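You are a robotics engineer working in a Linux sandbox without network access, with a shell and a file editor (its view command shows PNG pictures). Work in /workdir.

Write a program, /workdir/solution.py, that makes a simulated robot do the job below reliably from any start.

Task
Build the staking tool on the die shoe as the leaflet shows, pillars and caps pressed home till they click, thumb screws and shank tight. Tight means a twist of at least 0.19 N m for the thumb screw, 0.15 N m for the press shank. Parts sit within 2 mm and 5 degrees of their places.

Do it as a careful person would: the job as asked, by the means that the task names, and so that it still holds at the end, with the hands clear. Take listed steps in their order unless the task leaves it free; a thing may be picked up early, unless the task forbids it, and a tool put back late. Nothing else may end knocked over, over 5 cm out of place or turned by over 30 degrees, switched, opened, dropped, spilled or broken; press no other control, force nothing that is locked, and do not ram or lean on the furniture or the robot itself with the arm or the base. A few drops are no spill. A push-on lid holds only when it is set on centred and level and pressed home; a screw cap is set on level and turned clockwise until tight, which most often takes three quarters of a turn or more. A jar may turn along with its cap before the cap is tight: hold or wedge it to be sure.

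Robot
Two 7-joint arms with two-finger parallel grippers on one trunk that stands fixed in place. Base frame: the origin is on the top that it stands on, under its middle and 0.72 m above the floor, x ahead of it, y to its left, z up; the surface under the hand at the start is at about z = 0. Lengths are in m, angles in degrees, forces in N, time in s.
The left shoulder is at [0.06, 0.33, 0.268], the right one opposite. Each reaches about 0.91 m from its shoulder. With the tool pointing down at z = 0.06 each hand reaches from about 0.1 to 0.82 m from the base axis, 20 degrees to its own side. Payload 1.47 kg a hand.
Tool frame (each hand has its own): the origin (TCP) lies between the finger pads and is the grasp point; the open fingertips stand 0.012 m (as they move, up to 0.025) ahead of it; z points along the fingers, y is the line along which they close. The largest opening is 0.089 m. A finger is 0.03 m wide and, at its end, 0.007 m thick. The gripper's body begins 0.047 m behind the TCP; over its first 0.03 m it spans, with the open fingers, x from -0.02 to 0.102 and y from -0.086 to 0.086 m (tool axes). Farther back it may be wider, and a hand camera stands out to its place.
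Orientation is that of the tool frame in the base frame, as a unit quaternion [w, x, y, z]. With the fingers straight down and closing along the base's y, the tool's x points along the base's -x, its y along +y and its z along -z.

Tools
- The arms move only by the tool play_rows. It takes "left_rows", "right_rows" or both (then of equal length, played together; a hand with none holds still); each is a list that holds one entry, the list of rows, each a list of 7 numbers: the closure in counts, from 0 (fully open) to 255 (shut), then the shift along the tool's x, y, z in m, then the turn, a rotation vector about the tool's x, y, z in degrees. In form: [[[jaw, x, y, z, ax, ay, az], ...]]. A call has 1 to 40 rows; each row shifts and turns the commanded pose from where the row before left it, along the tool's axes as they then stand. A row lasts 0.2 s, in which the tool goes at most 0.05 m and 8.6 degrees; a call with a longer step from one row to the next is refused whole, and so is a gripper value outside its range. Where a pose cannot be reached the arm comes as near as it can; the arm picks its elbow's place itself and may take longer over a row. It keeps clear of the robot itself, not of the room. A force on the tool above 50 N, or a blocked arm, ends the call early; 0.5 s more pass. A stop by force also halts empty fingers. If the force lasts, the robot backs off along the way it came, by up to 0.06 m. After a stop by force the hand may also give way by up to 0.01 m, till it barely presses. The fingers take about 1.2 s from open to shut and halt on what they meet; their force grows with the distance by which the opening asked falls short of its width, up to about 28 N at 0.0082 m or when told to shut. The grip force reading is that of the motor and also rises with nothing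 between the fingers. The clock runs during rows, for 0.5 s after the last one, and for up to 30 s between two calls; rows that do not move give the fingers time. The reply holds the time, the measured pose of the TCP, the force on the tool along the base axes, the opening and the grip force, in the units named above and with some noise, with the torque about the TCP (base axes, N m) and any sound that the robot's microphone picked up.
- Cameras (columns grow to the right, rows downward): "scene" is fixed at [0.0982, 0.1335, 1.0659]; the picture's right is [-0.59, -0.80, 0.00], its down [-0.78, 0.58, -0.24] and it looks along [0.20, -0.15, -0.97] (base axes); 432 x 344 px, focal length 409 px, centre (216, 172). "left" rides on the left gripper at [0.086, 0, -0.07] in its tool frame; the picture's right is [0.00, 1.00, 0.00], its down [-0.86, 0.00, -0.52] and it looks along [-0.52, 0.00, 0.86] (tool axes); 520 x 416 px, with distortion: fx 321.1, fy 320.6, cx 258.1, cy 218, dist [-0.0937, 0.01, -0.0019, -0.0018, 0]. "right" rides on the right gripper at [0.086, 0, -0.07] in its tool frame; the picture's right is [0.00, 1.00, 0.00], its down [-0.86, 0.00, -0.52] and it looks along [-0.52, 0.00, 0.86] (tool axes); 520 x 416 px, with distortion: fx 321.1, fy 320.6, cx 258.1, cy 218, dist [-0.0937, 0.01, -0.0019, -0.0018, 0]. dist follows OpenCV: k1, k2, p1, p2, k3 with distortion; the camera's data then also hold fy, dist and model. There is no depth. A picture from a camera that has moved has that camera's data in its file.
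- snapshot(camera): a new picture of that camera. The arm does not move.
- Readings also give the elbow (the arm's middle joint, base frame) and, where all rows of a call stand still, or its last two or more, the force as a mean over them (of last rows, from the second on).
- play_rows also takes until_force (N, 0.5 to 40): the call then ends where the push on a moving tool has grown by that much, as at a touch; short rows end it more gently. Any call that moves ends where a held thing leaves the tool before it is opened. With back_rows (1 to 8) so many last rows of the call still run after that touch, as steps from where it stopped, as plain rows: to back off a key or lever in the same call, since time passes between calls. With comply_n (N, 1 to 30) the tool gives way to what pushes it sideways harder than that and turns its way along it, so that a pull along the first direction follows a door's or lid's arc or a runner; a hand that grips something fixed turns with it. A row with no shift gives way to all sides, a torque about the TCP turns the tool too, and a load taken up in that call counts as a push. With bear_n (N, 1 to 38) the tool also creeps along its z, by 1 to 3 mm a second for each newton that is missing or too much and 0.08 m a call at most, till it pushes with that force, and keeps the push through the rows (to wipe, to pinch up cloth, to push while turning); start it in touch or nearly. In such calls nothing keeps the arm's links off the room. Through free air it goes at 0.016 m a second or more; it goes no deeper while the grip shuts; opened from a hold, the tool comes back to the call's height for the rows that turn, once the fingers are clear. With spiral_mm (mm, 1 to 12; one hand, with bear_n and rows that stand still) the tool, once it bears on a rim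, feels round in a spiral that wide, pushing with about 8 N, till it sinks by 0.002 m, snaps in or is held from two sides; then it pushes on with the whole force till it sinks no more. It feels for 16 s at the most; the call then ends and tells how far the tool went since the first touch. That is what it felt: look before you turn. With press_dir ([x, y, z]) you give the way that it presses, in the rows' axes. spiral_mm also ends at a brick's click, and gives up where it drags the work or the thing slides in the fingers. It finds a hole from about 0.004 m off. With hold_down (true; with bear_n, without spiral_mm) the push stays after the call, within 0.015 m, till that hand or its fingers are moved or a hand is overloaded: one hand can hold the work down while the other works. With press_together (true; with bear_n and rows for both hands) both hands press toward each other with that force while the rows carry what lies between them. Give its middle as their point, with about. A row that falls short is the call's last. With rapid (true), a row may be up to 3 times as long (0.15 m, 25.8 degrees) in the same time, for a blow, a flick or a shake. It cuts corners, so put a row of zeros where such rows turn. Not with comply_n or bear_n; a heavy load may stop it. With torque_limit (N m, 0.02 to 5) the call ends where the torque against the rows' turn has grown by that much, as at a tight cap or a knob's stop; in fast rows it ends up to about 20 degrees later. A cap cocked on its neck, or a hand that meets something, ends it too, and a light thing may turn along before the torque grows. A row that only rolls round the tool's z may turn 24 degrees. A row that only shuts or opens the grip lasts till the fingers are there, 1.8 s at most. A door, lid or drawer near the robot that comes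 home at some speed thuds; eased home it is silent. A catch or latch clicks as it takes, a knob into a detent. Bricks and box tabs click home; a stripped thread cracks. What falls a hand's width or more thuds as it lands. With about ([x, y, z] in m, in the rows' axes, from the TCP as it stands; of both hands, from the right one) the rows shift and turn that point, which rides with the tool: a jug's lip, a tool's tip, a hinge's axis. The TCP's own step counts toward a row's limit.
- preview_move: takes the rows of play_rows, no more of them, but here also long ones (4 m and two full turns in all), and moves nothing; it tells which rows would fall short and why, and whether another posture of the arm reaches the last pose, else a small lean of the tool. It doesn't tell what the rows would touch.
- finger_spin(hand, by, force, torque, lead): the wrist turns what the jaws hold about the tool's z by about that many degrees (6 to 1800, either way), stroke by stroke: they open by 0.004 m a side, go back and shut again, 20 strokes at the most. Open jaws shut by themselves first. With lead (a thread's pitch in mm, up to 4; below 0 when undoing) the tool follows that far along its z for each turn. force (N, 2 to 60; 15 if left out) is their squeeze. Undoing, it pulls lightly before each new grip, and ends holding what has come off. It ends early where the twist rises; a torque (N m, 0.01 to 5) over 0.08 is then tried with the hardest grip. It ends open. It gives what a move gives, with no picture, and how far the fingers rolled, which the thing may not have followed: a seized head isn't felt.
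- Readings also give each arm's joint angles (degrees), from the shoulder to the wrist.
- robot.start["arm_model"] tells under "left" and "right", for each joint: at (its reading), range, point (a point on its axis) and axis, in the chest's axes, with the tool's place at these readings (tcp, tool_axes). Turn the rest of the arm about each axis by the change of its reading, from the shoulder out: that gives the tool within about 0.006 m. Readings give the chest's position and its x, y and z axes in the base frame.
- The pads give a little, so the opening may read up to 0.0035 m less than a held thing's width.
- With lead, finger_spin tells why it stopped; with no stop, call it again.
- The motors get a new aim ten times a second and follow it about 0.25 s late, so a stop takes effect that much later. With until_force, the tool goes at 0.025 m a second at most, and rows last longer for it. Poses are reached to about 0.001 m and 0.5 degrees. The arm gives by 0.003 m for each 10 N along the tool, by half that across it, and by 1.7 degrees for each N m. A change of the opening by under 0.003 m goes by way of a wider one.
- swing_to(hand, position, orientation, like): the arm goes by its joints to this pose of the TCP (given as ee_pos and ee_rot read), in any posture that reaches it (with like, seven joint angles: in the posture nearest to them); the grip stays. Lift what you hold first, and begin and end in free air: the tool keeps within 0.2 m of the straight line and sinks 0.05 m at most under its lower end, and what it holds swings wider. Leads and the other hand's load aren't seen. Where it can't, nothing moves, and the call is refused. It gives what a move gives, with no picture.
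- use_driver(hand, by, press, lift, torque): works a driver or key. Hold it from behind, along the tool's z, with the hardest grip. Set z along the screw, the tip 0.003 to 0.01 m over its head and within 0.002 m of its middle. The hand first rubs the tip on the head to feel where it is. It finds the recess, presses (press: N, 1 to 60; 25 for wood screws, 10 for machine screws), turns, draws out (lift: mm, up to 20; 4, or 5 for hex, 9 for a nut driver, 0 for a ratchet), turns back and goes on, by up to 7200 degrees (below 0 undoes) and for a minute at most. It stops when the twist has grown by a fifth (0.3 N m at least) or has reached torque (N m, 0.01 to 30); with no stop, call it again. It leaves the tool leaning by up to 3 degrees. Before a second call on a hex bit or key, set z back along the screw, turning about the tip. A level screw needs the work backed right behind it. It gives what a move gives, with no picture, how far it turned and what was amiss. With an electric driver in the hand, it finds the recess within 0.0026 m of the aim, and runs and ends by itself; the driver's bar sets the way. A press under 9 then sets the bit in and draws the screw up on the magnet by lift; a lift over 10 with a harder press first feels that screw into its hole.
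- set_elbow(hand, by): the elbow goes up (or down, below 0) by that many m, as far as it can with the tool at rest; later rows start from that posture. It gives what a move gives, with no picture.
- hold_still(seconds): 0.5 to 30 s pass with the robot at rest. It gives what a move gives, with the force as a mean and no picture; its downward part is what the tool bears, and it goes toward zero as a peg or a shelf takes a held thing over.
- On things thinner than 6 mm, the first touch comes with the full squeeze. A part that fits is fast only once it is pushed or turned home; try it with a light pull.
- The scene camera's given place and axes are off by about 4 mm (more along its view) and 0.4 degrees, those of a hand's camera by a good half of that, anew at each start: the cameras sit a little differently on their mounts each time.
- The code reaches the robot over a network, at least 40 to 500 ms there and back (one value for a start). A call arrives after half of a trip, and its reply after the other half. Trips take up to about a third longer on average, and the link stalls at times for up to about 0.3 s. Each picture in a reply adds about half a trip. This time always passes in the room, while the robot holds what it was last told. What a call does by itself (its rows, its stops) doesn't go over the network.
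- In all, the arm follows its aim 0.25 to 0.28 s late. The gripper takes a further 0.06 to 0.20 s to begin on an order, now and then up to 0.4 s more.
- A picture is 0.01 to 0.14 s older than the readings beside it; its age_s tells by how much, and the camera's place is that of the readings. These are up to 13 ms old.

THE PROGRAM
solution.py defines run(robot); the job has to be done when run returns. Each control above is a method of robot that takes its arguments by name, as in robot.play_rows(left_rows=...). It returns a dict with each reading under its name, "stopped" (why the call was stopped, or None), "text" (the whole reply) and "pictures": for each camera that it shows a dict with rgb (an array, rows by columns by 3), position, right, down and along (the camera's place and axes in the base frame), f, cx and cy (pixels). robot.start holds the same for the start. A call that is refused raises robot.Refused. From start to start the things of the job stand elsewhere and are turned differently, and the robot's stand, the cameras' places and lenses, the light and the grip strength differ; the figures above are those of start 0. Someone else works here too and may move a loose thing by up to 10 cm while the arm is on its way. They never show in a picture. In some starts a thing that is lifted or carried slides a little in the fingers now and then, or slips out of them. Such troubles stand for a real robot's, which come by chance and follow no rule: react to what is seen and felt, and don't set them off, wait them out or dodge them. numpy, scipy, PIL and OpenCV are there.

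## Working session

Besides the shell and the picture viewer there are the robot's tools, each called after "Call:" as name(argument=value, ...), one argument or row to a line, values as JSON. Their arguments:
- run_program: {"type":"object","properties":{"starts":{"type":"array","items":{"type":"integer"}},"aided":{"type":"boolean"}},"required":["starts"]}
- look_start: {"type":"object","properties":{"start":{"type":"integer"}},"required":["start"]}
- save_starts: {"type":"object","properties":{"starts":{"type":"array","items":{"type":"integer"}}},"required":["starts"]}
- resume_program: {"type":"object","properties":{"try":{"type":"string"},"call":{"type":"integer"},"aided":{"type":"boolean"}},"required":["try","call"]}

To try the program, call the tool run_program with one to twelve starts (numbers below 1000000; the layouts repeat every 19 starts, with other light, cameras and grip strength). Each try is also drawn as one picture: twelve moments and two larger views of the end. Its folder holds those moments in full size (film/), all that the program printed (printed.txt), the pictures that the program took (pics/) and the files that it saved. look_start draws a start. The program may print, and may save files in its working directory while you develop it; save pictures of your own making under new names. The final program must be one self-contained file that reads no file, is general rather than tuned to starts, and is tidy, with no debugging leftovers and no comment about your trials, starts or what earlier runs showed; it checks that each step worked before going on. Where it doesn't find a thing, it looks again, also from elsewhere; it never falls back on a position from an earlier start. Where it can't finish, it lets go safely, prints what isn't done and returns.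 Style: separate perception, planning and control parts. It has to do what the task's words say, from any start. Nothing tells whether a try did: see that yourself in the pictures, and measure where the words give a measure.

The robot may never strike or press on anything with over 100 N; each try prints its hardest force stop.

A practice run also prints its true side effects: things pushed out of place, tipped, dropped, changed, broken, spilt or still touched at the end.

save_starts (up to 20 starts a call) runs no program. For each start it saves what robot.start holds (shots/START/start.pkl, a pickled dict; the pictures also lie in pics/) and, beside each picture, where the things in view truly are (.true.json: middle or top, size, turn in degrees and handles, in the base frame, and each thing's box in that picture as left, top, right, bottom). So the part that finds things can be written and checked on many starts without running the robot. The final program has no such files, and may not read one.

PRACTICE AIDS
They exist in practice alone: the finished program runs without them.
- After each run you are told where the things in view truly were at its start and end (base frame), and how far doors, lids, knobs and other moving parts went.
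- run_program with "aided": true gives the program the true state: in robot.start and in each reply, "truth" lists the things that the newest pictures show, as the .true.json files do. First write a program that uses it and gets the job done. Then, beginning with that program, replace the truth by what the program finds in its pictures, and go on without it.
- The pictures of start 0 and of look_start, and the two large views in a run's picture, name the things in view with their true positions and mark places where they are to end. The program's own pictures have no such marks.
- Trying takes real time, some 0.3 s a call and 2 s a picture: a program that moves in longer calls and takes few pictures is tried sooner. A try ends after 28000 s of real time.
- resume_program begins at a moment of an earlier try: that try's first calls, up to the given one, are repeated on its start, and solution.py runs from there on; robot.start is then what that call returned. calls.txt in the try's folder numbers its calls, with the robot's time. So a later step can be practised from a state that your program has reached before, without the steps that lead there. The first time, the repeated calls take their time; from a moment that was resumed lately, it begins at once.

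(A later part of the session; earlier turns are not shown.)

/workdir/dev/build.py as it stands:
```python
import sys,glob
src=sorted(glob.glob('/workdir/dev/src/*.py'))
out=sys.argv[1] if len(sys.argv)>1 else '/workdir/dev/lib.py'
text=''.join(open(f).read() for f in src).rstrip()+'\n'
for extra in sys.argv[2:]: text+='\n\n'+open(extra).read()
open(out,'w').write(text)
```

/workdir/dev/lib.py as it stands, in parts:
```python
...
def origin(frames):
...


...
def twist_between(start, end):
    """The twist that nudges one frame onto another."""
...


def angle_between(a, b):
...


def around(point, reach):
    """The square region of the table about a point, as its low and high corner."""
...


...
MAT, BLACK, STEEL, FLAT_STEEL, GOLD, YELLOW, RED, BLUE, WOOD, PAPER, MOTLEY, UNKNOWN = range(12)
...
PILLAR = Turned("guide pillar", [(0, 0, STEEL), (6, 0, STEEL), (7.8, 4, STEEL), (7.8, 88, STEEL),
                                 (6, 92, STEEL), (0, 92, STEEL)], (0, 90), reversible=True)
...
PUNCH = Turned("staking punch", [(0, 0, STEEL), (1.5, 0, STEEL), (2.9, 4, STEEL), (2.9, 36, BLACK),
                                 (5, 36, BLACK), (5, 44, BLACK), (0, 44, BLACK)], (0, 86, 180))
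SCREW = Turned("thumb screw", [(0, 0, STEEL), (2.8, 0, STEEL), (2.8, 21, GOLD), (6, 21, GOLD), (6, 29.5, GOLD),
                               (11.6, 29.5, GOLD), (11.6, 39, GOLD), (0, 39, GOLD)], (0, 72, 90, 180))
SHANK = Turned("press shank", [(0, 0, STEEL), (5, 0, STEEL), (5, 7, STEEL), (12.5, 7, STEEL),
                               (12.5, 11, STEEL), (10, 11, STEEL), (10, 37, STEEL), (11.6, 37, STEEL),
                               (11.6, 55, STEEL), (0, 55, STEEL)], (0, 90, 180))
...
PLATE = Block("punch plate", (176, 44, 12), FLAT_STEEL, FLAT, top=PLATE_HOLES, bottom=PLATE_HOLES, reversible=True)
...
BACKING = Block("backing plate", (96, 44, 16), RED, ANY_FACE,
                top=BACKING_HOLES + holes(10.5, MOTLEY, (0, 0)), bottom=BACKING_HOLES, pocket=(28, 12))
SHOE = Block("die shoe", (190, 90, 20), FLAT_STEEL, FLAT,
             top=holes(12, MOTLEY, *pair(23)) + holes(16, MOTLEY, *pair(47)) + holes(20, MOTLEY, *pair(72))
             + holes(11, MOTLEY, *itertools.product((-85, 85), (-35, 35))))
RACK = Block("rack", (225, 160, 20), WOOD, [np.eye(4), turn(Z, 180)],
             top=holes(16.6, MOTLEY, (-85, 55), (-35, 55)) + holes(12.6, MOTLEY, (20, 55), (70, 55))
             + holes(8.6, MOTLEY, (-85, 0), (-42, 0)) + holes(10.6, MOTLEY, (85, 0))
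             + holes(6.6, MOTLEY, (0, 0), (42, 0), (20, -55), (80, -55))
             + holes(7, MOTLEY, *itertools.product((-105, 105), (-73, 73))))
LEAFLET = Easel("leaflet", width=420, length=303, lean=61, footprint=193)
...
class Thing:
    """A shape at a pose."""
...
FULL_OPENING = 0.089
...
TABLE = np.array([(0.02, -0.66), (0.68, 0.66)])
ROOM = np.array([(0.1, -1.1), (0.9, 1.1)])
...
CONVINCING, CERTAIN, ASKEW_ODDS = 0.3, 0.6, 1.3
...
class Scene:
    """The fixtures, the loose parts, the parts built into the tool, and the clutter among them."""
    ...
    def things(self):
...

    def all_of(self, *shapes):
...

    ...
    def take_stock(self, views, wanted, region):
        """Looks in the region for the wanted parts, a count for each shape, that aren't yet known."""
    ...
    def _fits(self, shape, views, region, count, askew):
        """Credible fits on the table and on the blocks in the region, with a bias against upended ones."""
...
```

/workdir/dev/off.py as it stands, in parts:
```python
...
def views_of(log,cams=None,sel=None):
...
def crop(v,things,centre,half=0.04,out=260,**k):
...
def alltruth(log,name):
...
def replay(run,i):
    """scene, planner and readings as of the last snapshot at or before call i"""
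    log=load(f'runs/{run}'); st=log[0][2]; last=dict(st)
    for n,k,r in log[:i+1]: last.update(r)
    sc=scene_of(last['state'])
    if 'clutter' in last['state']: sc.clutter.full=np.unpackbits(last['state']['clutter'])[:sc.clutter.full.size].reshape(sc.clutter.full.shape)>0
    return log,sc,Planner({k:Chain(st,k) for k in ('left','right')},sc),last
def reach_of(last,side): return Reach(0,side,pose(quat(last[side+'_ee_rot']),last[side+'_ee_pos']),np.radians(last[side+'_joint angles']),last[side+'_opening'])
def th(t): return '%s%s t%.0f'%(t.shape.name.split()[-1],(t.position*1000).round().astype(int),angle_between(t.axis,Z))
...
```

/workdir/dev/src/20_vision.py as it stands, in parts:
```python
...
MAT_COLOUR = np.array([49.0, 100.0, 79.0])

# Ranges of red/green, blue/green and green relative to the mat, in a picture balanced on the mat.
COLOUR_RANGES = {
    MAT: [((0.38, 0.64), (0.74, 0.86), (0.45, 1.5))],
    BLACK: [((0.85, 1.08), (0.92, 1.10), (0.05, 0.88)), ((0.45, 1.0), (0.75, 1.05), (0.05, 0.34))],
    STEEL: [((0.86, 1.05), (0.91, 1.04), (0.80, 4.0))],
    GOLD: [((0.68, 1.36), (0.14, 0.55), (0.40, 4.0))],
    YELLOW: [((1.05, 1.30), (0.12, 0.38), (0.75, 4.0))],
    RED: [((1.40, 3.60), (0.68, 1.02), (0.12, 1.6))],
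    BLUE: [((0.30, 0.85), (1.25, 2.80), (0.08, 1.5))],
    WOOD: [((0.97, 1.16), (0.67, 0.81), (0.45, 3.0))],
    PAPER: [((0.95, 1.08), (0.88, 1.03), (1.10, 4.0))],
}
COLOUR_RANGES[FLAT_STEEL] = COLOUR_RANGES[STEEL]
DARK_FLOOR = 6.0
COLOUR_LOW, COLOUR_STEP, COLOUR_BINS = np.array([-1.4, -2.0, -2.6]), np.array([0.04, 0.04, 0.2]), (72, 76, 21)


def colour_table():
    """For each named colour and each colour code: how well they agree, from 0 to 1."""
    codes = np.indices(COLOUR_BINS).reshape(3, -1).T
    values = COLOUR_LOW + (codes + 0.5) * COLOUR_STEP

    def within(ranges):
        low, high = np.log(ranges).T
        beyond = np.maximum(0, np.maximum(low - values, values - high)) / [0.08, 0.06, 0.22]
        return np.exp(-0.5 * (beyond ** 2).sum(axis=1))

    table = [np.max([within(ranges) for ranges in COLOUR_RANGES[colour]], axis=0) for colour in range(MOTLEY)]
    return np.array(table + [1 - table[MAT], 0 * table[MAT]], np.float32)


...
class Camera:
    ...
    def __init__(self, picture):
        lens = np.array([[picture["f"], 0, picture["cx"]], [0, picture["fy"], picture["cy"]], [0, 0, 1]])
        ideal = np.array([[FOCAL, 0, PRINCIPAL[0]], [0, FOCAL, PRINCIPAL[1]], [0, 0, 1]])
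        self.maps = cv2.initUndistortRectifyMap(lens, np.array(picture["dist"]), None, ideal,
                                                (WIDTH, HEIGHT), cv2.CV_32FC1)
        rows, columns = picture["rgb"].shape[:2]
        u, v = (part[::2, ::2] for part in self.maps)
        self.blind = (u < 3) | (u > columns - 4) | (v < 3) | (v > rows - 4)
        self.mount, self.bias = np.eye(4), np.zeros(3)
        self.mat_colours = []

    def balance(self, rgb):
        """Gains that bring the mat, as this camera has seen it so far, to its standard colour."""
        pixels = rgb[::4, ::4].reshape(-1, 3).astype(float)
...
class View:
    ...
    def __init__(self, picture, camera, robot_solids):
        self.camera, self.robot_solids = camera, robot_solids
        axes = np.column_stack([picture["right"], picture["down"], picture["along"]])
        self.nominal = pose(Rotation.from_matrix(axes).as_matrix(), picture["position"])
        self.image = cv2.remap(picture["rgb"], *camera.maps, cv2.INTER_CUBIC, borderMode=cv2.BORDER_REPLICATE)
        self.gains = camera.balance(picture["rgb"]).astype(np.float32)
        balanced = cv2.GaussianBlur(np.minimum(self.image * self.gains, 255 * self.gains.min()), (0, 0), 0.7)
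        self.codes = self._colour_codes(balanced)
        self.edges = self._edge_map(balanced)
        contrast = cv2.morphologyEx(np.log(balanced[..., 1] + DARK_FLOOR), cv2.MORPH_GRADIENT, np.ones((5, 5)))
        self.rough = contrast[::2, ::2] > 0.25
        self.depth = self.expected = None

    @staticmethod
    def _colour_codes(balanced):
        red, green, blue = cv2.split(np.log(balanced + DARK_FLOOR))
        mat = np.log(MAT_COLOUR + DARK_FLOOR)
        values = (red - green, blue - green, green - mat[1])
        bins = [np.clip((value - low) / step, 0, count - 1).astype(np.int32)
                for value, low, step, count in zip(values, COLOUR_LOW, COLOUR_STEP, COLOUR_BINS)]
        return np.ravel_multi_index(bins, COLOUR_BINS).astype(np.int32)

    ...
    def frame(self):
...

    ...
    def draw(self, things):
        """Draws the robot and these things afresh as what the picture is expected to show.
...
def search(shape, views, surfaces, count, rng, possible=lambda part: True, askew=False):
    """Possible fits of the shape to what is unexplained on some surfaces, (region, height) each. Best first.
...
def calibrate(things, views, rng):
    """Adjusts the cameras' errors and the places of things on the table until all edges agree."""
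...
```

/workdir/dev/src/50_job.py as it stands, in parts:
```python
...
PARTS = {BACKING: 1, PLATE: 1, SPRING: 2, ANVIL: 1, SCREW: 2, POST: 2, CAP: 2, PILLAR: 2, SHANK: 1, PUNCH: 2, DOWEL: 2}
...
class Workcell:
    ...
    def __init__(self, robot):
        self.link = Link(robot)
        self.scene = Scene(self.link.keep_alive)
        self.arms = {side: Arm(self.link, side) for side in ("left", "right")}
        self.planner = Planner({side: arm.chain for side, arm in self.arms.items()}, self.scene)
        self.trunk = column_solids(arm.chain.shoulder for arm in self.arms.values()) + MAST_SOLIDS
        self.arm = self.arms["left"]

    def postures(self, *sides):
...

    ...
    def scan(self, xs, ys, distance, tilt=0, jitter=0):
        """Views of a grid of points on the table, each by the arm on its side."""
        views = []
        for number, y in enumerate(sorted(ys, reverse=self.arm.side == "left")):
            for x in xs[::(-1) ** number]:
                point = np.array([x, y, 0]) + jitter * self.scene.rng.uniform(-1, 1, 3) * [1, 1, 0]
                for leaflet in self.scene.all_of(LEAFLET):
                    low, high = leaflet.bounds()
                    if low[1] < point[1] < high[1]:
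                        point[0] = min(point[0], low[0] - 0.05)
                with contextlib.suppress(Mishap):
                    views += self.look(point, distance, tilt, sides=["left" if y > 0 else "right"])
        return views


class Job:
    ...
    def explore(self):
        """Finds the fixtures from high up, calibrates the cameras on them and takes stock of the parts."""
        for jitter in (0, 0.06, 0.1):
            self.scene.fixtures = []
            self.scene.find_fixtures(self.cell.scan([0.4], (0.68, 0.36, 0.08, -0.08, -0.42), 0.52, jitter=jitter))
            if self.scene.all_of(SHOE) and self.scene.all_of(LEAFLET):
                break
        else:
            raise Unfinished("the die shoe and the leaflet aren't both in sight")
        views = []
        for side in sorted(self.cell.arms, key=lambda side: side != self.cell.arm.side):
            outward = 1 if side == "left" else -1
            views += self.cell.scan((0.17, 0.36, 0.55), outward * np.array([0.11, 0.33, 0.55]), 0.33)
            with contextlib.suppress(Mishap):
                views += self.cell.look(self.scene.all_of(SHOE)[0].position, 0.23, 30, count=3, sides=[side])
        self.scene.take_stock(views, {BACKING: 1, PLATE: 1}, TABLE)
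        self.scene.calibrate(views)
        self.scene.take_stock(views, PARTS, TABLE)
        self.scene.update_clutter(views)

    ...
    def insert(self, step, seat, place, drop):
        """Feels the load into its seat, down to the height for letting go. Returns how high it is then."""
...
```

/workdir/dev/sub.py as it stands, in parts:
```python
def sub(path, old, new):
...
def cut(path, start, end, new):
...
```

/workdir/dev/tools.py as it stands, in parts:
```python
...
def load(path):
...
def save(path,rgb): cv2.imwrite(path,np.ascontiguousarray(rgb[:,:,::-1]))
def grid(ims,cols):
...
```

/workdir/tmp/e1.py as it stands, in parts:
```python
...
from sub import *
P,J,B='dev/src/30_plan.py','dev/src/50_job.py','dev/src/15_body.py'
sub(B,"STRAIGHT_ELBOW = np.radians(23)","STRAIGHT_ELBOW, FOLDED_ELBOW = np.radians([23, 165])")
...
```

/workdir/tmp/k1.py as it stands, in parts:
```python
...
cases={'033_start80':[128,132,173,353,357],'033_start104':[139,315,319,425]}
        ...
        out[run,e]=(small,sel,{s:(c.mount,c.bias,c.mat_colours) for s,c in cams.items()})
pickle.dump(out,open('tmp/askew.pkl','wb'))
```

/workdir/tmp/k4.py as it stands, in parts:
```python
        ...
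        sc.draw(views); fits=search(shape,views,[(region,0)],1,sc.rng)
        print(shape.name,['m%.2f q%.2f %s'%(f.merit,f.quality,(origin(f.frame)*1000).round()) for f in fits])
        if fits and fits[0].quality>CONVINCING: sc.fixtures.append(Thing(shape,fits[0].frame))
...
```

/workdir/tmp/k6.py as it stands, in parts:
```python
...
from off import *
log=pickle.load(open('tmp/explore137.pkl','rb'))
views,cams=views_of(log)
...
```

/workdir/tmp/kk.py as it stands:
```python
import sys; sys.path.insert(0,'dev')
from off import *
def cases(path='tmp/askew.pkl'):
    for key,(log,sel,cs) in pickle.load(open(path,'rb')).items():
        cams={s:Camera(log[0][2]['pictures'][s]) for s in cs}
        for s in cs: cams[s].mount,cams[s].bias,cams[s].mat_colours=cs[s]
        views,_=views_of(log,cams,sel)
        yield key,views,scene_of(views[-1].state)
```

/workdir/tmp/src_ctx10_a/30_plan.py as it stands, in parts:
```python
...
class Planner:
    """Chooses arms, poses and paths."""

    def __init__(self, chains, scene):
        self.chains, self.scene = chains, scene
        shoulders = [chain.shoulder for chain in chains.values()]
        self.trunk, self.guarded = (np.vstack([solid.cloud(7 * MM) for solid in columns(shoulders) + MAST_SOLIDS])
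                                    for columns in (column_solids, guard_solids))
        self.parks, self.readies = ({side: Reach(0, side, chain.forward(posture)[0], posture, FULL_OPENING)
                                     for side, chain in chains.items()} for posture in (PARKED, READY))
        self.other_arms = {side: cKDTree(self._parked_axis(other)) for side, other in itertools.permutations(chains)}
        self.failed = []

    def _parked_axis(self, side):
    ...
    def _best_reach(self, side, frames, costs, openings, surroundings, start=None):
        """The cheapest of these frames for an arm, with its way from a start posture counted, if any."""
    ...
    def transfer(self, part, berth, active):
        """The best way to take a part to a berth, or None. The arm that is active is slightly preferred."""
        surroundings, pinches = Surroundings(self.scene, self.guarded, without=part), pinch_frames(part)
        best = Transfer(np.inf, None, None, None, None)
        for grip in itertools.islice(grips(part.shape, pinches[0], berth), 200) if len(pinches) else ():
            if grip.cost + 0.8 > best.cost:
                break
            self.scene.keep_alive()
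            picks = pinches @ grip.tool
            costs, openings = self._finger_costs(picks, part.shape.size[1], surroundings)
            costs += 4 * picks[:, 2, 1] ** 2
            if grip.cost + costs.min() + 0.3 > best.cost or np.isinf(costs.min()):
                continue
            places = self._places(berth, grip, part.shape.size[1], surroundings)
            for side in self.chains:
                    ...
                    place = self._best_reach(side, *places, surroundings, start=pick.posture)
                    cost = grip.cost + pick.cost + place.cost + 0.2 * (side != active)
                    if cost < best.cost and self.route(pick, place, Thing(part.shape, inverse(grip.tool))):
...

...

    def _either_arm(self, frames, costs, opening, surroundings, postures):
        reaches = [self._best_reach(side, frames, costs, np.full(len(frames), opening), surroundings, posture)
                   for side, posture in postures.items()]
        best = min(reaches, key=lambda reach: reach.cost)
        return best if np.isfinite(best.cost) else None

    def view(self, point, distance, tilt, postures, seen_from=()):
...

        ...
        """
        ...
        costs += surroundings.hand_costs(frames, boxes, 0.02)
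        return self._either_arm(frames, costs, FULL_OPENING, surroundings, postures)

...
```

View /workdir/tmp/x.png

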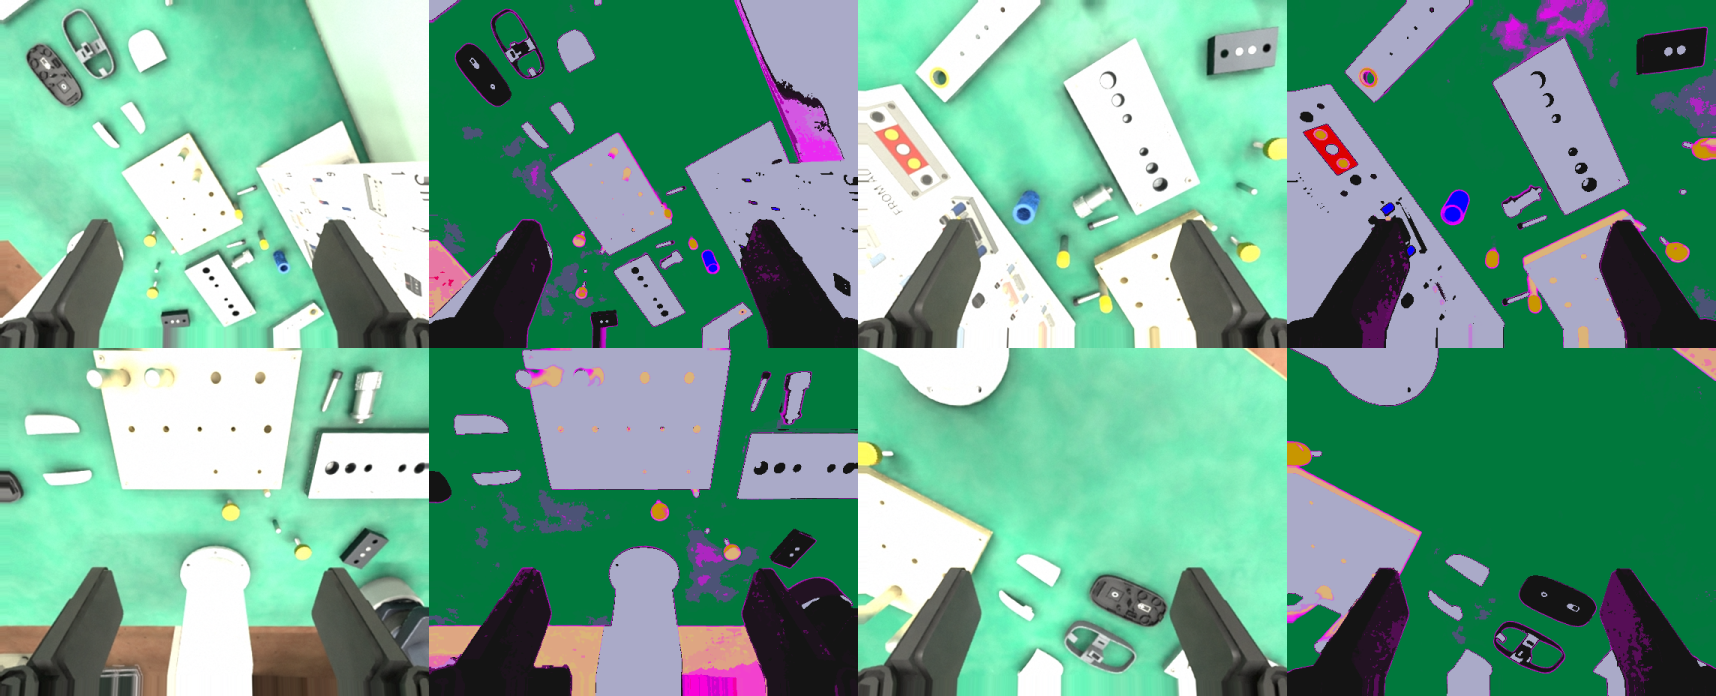

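```bash
cd /workdir && export OMP_NUM_THREADS=1 OPENBLAS_NUM_THREADS=1 && cat > tmp/ed.py <<'EOF'
import sys; sys.path.insert(0,'/workdir/dev')
from sub import *
cut('20_vision.py','# Ranges of red/green','def colour_table','''# Ranges of red/green, blue/green and green relative to the mat, in a picture balanced on the mat.
# Where an overexposed camera clips green, that counts as GLARE, and the colours come out paler.
GLARE = (11, 13)
COLOUR_RANGES = {
    MAT: [((0.38, 0.64), (0.74, 0.86), (0.45, 1.5)), ((0.45, 0.74), (0.76, 1.0), GLARE)],
    BLACK: [((0.85, 1.08), (0.92, 1.10), (0.05, 0.88)), ((0.45, 1.0), (0.75, 1.05), (0.05, 0.34))],
    STEEL: [((0.86, 1.05), (0.91, 1.04), (0.80, GLARE[1]))],
    GOLD: [((0.68, 1.36), (0.14, 0.55), (0.40, 4.0)), ((0.95, 1.05), (0.3, 0.7), GLARE)],
    YELLOW: [((1.05, 1.30), (0.12, 0.38), (0.75, 4.0)), ((0.95, 1.05), (0.2, 0.6), GLARE)],
    RED: [((1.40, 3.60), (0.68, 1.02), (0.12, 1.6))],
    BLUE: [((0.30, 0.85), (1.25, 2.80), (0.08, 1.5))],
    WOOD: [((0.97, 1.16), (0.67, 0.81), (0.45, 3.0)), ((0.95, 1.05), (0.7, 1.03), GLARE)],
    PAPER: [((0.95, 1.08), (0.88, 1.03), (1.10, GLARE[1]))],
}
COLOUR_RANGES[FLAT_STEEL] = COLOUR_RANGES[STEEL]
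DARK_FLOOR = 6.0
COLOUR_LOW, COLOUR_STEP, COLOUR_BINS = np.array([-1.4, -2.0, -2.6]), np.array([0.04, 0.04, 0.2]), (72, 76, 26)


''')
sub('20_vision.py','''        self.mat_colours = []

''','''        self.mat_colours = []
        self.overexposed = bool(self.balance(picture["rgb"])[1] < 0.68)

''')
sub('20_vision.py','self.codes = self._colour_codes(balanced)','self.codes = self._colour_codes(balanced, camera.overexposed & (self.image[..., 1] > 247))')
sub('20_vision.py','def _colour_codes(balanced):','def _colour_codes(balanced, clipped):')
sub('20_vision.py','''        mat = np.log(MAT_COLOUR + DARK_FLOOR)
        values = (red - green, blue - green, green - mat[1])
''','''        brightness = np.where(clipped, np.log(GLARE[1]), green - np.log(MAT_COLOUR[1] + DARK_FLOOR))
        values = (red - green, blue - green, brightness)
''')
sub('30_plan.py','''    """Chooses arms, poses and paths."""

    def __init__(self, chains, scene):
        self.chains, self.scene = chains, scene
''','''    """Chooses arms, poses and paths. handicaps are the costs of relying on each arm's camera."""

    def __init__(self, chains, handicaps, scene):
        self.chains, self.handicaps, self.scene = chains, handicaps, scene
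''')
sub('30_plan.py','place.cost + 0.2 * (side != active)','place.cost + self.handicaps[side] + 0.2 * (side != active)')
sub('30_plan.py','''    def _either_arm(self, frames, costs, opening, surroundings, postures):
        reaches = [self._best_reach(side, frames, costs, np.full(len(frames), opening), surroundings, posture)
                   for side, posture in postures.items()]
        best = min(reaches, key=lambda reach: reach.cost)
''','''    def _either_arm(self, frames, costs, opening, surroundings, postures, to_look=False):
        reaches = [self._best_reach(side, frames, costs, np.full(len(frames), opening), surroundings, posture)
                   for side, posture in postures.items()]
        best = min(reaches, key=lambda reach: reach.cost + to_look * self.handicaps[reach.side])
''')
sub('30_plan.py','self._either_arm(frames, costs, FULL_OPENING, surroundings, postures)','self._either_arm(frames, costs, FULL_OPENING, surroundings, postures, to_look=True)')
sub('50_job.py','''        self.planner = Planner({side: arm.chain for side, arm in self.arms.items()}, self.scene)
''','''        self.planner = Planner({side: arm.chain for side, arm in self.arms.items()},
                               {side: 5 * arm.camera.overexposed for side, arm in self.arms.items()}, self.scene)
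''')
sub('50_job.py','''        """Views of a grid of points on the table, each by the arm on its side."""
        views = []
        for number, y in enumerate(sorted(ys, reverse=self.arm.side == "left")):
''','''        """Views of a grid of points on the table, each by the arm on its side if that one's camera is good."""
        views = []
        for number, y in enumerate(sorted(ys, reverse=self.arm.side == "left")):
            side = "left" if y > 0 else "right"
            sides = () if self.arms[side].camera.overexposed else [side]
''')
sub('50_job.py','sides=["left" if y > 0 else "right"])','sides=sides)')
sub('50_job.py','''            if self.scene.all_of(SHOE) and self.scene.all_of(LEAFLET):''','''            if all(map(self.scene.all_of, (SHOE, RACK, LEAFLET))):''')
sub('50_job.py','''the die shoe and the leaflet aren't both in sight''','''the die shoe, the rack and the leaflet aren't all in sight''')
EOF
python tmp/ed.py && sed -i "s/for k in ('left','right')},sc)/for k in ('left','right')},{'left':0,'right':0},sc)/" dev/off.py && python dev/build.py && cat > tmp/k7.py <<'EOF'
import sys; sys.path.insert(0,'dev')
from off import *
log=pickle.load(open('tmp/explore137.pkl','rb'))
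views,cams=views_of(log); print({s:c.overexposed for s,c in cams.items()})
sc=Scene(lambda:0)
V=views[:5]
for shape, region in ((LEAFLET, ROOM), (LEAFLET, ROOM), (RACK, TABLE), (SHOE, TABLE)):
    sc.draw(V); fits=search(shape,V,[(region,0)],1,sc.rng)
    print(shape.name,['m%.2f q%.2f %s'%(f.merit,f.quality,(origin(f.frame)*1000).round()) for f in fits])
    if fits and fits[0].quality>CONVINCING: sc.fixtures.append(Thing(shape,fits[0].frame))
V=views[5:29]
sc._search=lambda sh,v,r,c: sc._fits(sh,v,r,c,False)
sc.take_stock(V,{BACKING:1,PLATE:1},TABLE); sc.calibrate(V)
print([np.r_[twist_between(np.eye(4), c.mount), c.bias] * np.repeat([1000, 57.3, 1000], 3) for c in cams.values()])
sc.take_stock(V,PARTS,TABLE)
for t in sc.things():
    T=alltruth(log,t.shape.name); print(th(t), len(T) and (np.linalg.norm(T[:,:3]-t.position,axis=1).min()*1000).round(1),end='; ')
EOF
python tmp/k7.py
```

```text
{'left': True, 'right': False}
leaflet ['m0.87 q0.54 [555. 118. 133.]', 'm0.52 q0.63 [557. 878. 133.]', 'm0.01 q0.15 [725. 631. 133.]']
leaflet ['m0.52 q0.63 [557. 878. 133.]', 'm0.06 q0.28 [858.  86. 133.]', 'm0.05 q0.19 [704. 643. 133.]']
rack ['m2.24 q0.63 [316. 351.  10.]', 'm2.06 q0.60 [316. 351.  10.]', 'm-0.02 q0.14 [295. 318.  10.]']
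die shoe ['m2.28 q0.63 [265. 101.  10.]', 'm-0.45 q-0.17 [  90. -609.   10.]', 'm-0.57 q-0.23 [ 218. -559.   10.]']
[array([-1.4 ,  0.4 ,  6.9 ,  0.11,  0.01, -0.03,  0.19, -0.06,  0.07]), array([ 1.02,  0.2 , -2.45,  0.09,  0.34, -0.13, -0.19,  0.06,  0.46])]
leaflet[556 120 133] t61 22.8; leaflet[558 879 133] t61 19.4; rack[318 350  10] t0 0; shoe[268 100  10] t0 0; plate[ 197 -308    8] t0 0.5; plate[365 -86   6] t0 0.3; spring[232 -65  24] t0 0.7; spring[430 111  24] t0 0.4; block[121  77   8] t0 0.4; screw[136 191  20] t0 0.7; screw[208 308  20] t0 0.5; post[420 187  29] t0 0.6; post[405 275  29] t0 0.3; cap[ 246 -162    8] t0 0.5; cap[ 288 -314    8] t0 0.5; shank[352 151  13] t90 0.6; punch[358 190   4] t86 0.2; punch[442 294   4] t86 0.4; pin[172 233  15] t0 0.9; pin[233 257  15] t0 0.3; 
```

```bash
cd /workdir && export OMP_NUM_THREADS=1 OPENBLAS_NUM_THREADS=1 && sed -i "s/^cases=.*/cases={'034_start161':[208,299],'034_start99':[134],'034_start137':[428,632]}/; s#tmp/askew.pkl#tmp/askew2.pkl#" tmp/k1.py && python tmp/k1.py && cat > tmp/k8.py <<'EOF'
import sys; sys.path.insert(0,'tmp')
from kk import *
T={208:(PUNCH,(0.374,0.001,0.015)),299:(PILLAR,(0.318,-0.168,0.021)),134:(PLATE,(0.213,0.1,0.019)),428:(SHANK,(0.328,0.096,0.023)),632:(SCREW,(0.34,0.121,0.009))}
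ims=[]
for (run,e),views,sc in cases('tmp/askew2.pkl'):
    shape,c=T[e]; c=np.array(c); ims+=[crop(v,[],c,half=max(0.04,shape.radius*1.2),out=220) for v in views]
    for rep in range(3):
        sc.draw(views); reg=around(c,0.2)
        f=lambda fs:['m%.2f q%.2f e%.0f t%.0f'%(f.merit,f.quality,np.linalg.norm(origin(f.frame)-c)*1000,angle_between(f.frame[:3,2],Z)) for f in fs[:3]]
        print(e,shape.name,f(sc._fits(shape,views,reg,1,False)),'|',f(sc._fits(shape,views,reg,2,True)))
save('tmp/x.png',grid(ims,6))
EOF
python tmp/k8.py
```

```text
208 staking punch [] | ['m1.09 q0.58 e1 t52']
208 staking punch [] | []
208 staking punch [] | ['m1.10 q0.58 e1 t53']
299 guide pillar [] | ['m1.04 q0.54 e1 t72', 'm1.03 q0.54 e1 t108']
299 guide pillar [] | ['m1.07 q0.55 e1 t108', 'm0.95 q0.51 e4 t75']
299 guide pillar [] | ['m1.05 q0.55 e1 t72', 'm1.03 q0.54 e1 t108']
134 punch plate [] | ['m3.73 q0.99 e0 t41', 'm3.73 q0.99 e0 t139']
134 punch plate [] | ['m3.73 q0.99 e0 t41', 'm3.73 q0.99 e0 t139']
134 punch plate [] | ['m1.39 q0.44 e2 t28', 'm1.39 q0.44 e2 t152']
428 press shank [] | ['m1.08 q0.51 e1 t118', 'm0.48 q0.32 e6 t61']
428 press shank [] | ['m1.04 q0.50 e1 t118', 'm0.48 q0.32 e6 t61']
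428 press shank [] | ['m1.10 q0.52 e1 t118', 'm0.46 q0.32 e6 t61']
632 thumb screw [] | []
632 thumb screw [] | []
632 thumb screw [] | []
```

View /workdir/tmp/x.png

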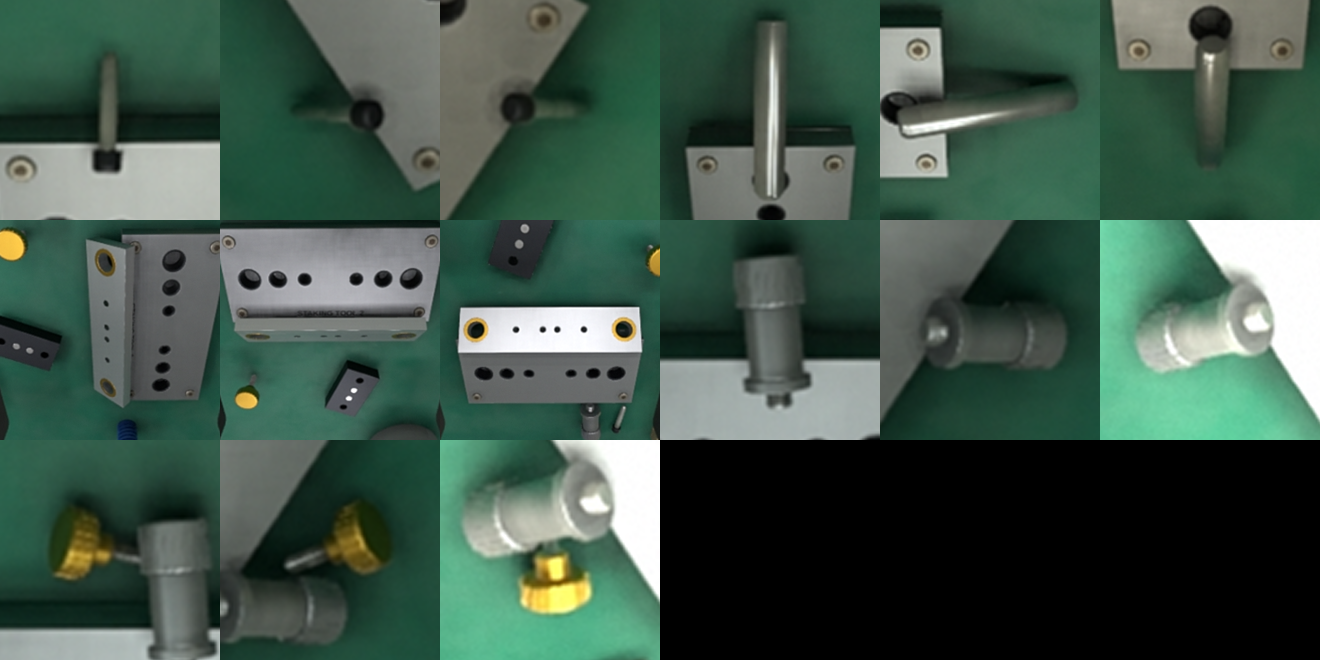

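```bash
cd /workdir; wc -l dev/src/*; cat dev/src/25_scene*
```

```text
    99 dev/src/00_head.py
   302 dev/src/10_shapes.py
   115 dev/src/15_body.py
   461 dev/src/20_vision.py
   191 dev/src/25_scene.py
   417 dev/src/30_plan.py
   163 dev/src/40_control.py
   534 dev/src/50_job.py
  2282 total



# ==================================================================================================
# Perception: what is on the table
# ==================================================================================================

TABLE = np.array([(0.02, -0.66), (0.68, 0.66)])
ROOM = np.array([(0.1, -1.1), (0.9, 1.1)])
HOLE_DEPTH, HOLE_WIDTH = 16 * MM, 20 * MM
CONVINCING, CERTAIN, ASKEW_ODDS = 0.3, 0.6, 1.3
SLIP, SLIP_COST = 2 * MM, 0.02


class Clutter:
    """The cells above the table that are filled by things of no known shape."""

    LAYERS = np.arange(4, 64, 8) * MM

    def __init__(self):
        self.grid = Grid(TABLE, 4 * MM)
        self.full = np.zeros((len(self.LAYERS), *self.grid.size), bool)

    def update(self, views):
        mats = [AGREEMENT[MAT].take(view.codes[::2, ::2]) for view in views]
        bare = [np.float32(mat > 0.6) for mat in mats]
        strange = [cv2.erode(np.float32((mat < 0.3) & (view.expected == MAT)), None) for mat, view in zip(mats, views)]
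        for full, height in zip(self.full, self.LAYERS):
            against, seen = self.grid.gather(views, bare, height)
            votes = self.grid.gather(views, strange, height)[0]
            full[:] = np.where(seen >= 2, (votes > 1.5) & (against < 0.3 * votes), full & (against < 0.5))

    def cloud(self):
        stacks = np.logical_and.accumulate(self.full)
        return np.vstack([self.grid.points(np.argwhere(full), height) for full, height in zip(stacks, self.LAYERS)])


class Scene:
    """The fixtures, the loose parts, the parts built into the tool, and the clutter among them."""

    def __init__(self, keep_alive):
        self.keep_alive = keep_alive
        self.fixtures, self.loose, self.built = [], [], []
        self.phantoms = []
        self.clutter = Clutter()
        self.rng = np.random.default_rng(0)

    def things(self):
        return self.fixtures + self.built + self.loose

    def all_of(self, *shapes):
        return [thing for thing in self.things() if thing.shape in shapes]

    def take_out(self, part):
        """Counts a part as loose that was thought to be built in."""
        self.built.remove(part)
        self.loose.append(part)

    def dismiss(self, part):
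        """Gives up a loose part as a mistake, which is not to be made again."""
        self.loose.remove(part)
        self.phantoms.append(part)

    def draw(self, views, without=()):
        self.keep_alive()
        for view in views:
            view.draw([thing for thing in self.things() if thing not in without])

    def find_fixtures(self, views):
        """Looks for the leaflets, the rack and the die shoe."""
        self.fixtures = []
        for shape, region in ((LEAFLET, ROOM), (LEAFLET, ROOM), (RACK, TABLE), (SHOE, TABLE)):
            self.draw(views)
            fits = search(shape, views, [(region, 0)], 1, self.rng)
            if fits and fits[0].quality > CONVINCING:
                self.fixtures.append(Thing(shape, fits[0].frame))

    def calibrate(self, views):
        """Settles the cameras' errors, together with the places of the flat things that they show."""
        marks = [thing for thing in self.things() if isinstance(thing.shape, Block) and thing.axis[2] > 0.99]
        self.draw(views, without=marks)
        calibrate(marks, views, self.rng)
        for leaflet in self.all_of(LEAFLET):
            leaflet.frame = self.settle(leaflet, views, ON_SURFACE, 0.02).frame

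    def take_stock(self, views, wanted, region):
        """Looks in the region for the wanted parts, a count for each shape, that aren't yet known."""
        self.draw(views)
        for shape, total in wanted.items():
            missing = total - len(self.all_of(shape))
            for fit in self._search(shape, views, region, missing) if missing > 0 else ():
                part = Thing(shape, fit.frame)
                if len(self.all_of(shape)) < total and not any(part.overlaps(other) for other in self.loose):
                    self.loose.append(part)
                    for view in views:
                        view.add(part)

    def review(self, views):
        """Forgets the loose parts that these views show to be gone."""
        self.draw(views, without=self.loose)
        for part in list(self.loose):
            support, cover = evidence(part.shape, part.frame[None], views)
            if cover > 0.8 and support < 0 and refine(part.shape, part.frame, views, ON_SURFACE).quality < 0.1:
                self.loose.remove(part)

    def update_clutter(self, views):
        self.draw(views)
        self.clutter.update(views)

    def relocate(self, part, views):
        """Finds a loose part anew in close views. Returns how far it has moved, or None if it is gone."""
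        self.loose.remove(part)
        self.review(views)
        self.draw(views)
        fits = self._search(part.shape, views, around(part.position, 0.13), 1)
        askew = self.settle(part, views, ANY_WAY, 4 * MM)
        if self._credible(part.shape, askew) and askew.merit > (ASKEW_ODDS * fits[0].merit if fits else 0):
            fits = [askew]
        if not fits:
            self.phantoms.append(part)
            return None
        moved = np.linalg.norm(origin(fits[0].frame) - part.position)
        part.frame = fits[0].frame
        self.loose = [other for other in self.loose if not other.overlaps(part)] + [part]
        return moved

    def _search(self, shape, views, region, count):
        """Convincing fits in the region, best first. One that is askew has to be clearly better than the rest."""
        fits = self._fits(shape, views, region, count, askew=False)
        if fits and fits[0].quality > CERTAIN:
            return fits
        least = ASKEW_ODDS * fits[0].merit if fits else 0
        return [fit for fit in self._fits(shape, views, region, 2, askew=True)
                if fit.quality > CERTAIN and fit.merit > least] + fits

    def _fits(self, shape, views, region, count, askew):
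        """Credible fits on the table and on the blocks in the region, with a bias against upended ones."""
        self.keep_alive()
        surfaces = [(region, 0)]
        for base in self.things() if askew else self.fixtures + self.built:
            low, high = base.bounds()
            patch = np.array([np.maximum(low[:2], region[0]), np.minimum(high[:2], region[1])])
            if type(base.shape) is Block and (patch[1] - patch[0] > 0.02).all():
                surfaces += [(patch, high[2])] + [(patch, high[2] - HOLE_DEPTH)] * (base in self.fixtures)
        fits, bias = search(shape, views, surfaces, count, self.rng, self._possible, askew), 0.85
        if isinstance(shape, Block):
            fits, bias = fits + [rate(shape, fit.frame @ turn(X, 180), views) for fit in fits], 0.98
        return sorted((fit for fit in fits if self._credible(shape, fit)),
                      key=lambda fit: -fit.merit * (bias if fit.frame[2, 2] < -0.5 else 1))

    def _possible(self, part):
        """Whether a loose part can be there. It sinks into a fixture only if it is slim enough for a hole."""
        points = part.cloud()
        slim = np.ptp(points[points[:, 2] < points[:, 2].min() + HOLE_DEPTH, :2], axis=0).max() < HOLE_WIDTH
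        taken = self.built + (self.all_of(LEAFLET) if slim else self.fixtures)
        phantoms = [thing for thing in self.phantoms if thing.shape is part.shape]
        return points[:, 2].min() > -5 * MM and not any(map(part.overlaps, taken + phantoms))

    def _credible(self, shape, fit):
        return fit.quality > CONVINCING and fit.merit > 0.25 and self._possible(Thing(shape, fit.frame))

    def settle(self, thing, views, freedom, reach):
        """The best fit of a thing near where it is thought to be. It stays there unless that fits worse."""
        self.draw(views, without=[thing])
        start = climb(thing.shape, np.array([thing.frame] * 2), views, freedom, reach, self.rng)
        fits = [refine(thing.shape, frame, views, freedom, reach / 2) for frame in (thing.frame, *start)]
        return max(fits, key=lambda fit: fit.merit + 0.08 * (fit is fits[0]))

    def track(self, part, view, freedom):
        """The fit of a part that may have slipped; the farther that would be, the more evidence it takes."""
        self.draw([view], without=[part])
        spread = scaled(freedom, part.shape, SLIP)
        slips = self.rng.normal(size=(1200, 6)) * self.rng.uniform(size=(1200, 1)) * 3 * freedom.any(axis=0)
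        support = evidence(part.shape, nudge(part.frame, slips @ spread.T), [view])[0]
        likely = slips[np.argsort(SLIP_COST * np.linalg.norm(slips, axis=1) - support)[:5]]
        fits = [refine(part.shape, part.frame, [view], freedom, SLIP, slip) for slip in (np.zeros(6), *likely)]
        slips = [np.linalg.pinv(spread) @ twist_between(part.frame, fit.frame) for fit in fits]
        return max(zip(fits, slips), key=lambda pair: pair[0].merit - SLIP_COST * np.linalg.norm(pair[1]))[0]


def slip_freedom(load, tool, opening):
    """The ways in which a held part may have moved: it sags between the pads, and swivels and rocks in them."""
    points = transform(load.frame, load.shape.cloud)
    beyond = np.maximum(np.abs(points[:, 0]) - PAD_HALF_WIDTH, points[:, 2] - tip_reach(opening)).clip(0)
    proud = np.abs(points[:, 1]) - 3 * beyond
    lever = tool[:3, :3] @ (load.position - points[proud > proud.max() - MM].mean(axis=0)) / load.shape.radius
    closing = tool[:3, 1]
    across = unit(np.cross(closing, Z))
    shifts = [np.r_[way, 0, 0, 0] for way in (np.cross(across, closing), 0.15 * across, 0.15 * closing)]
    turns = [np.r_[np.cross(axis, lever), axis] for axis in (0.5 * closing, 0.5 * across * isinstance(load.shape, Turned))]
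    return np.column_stack([*shifts, *turns, np.zeros(6)])
```

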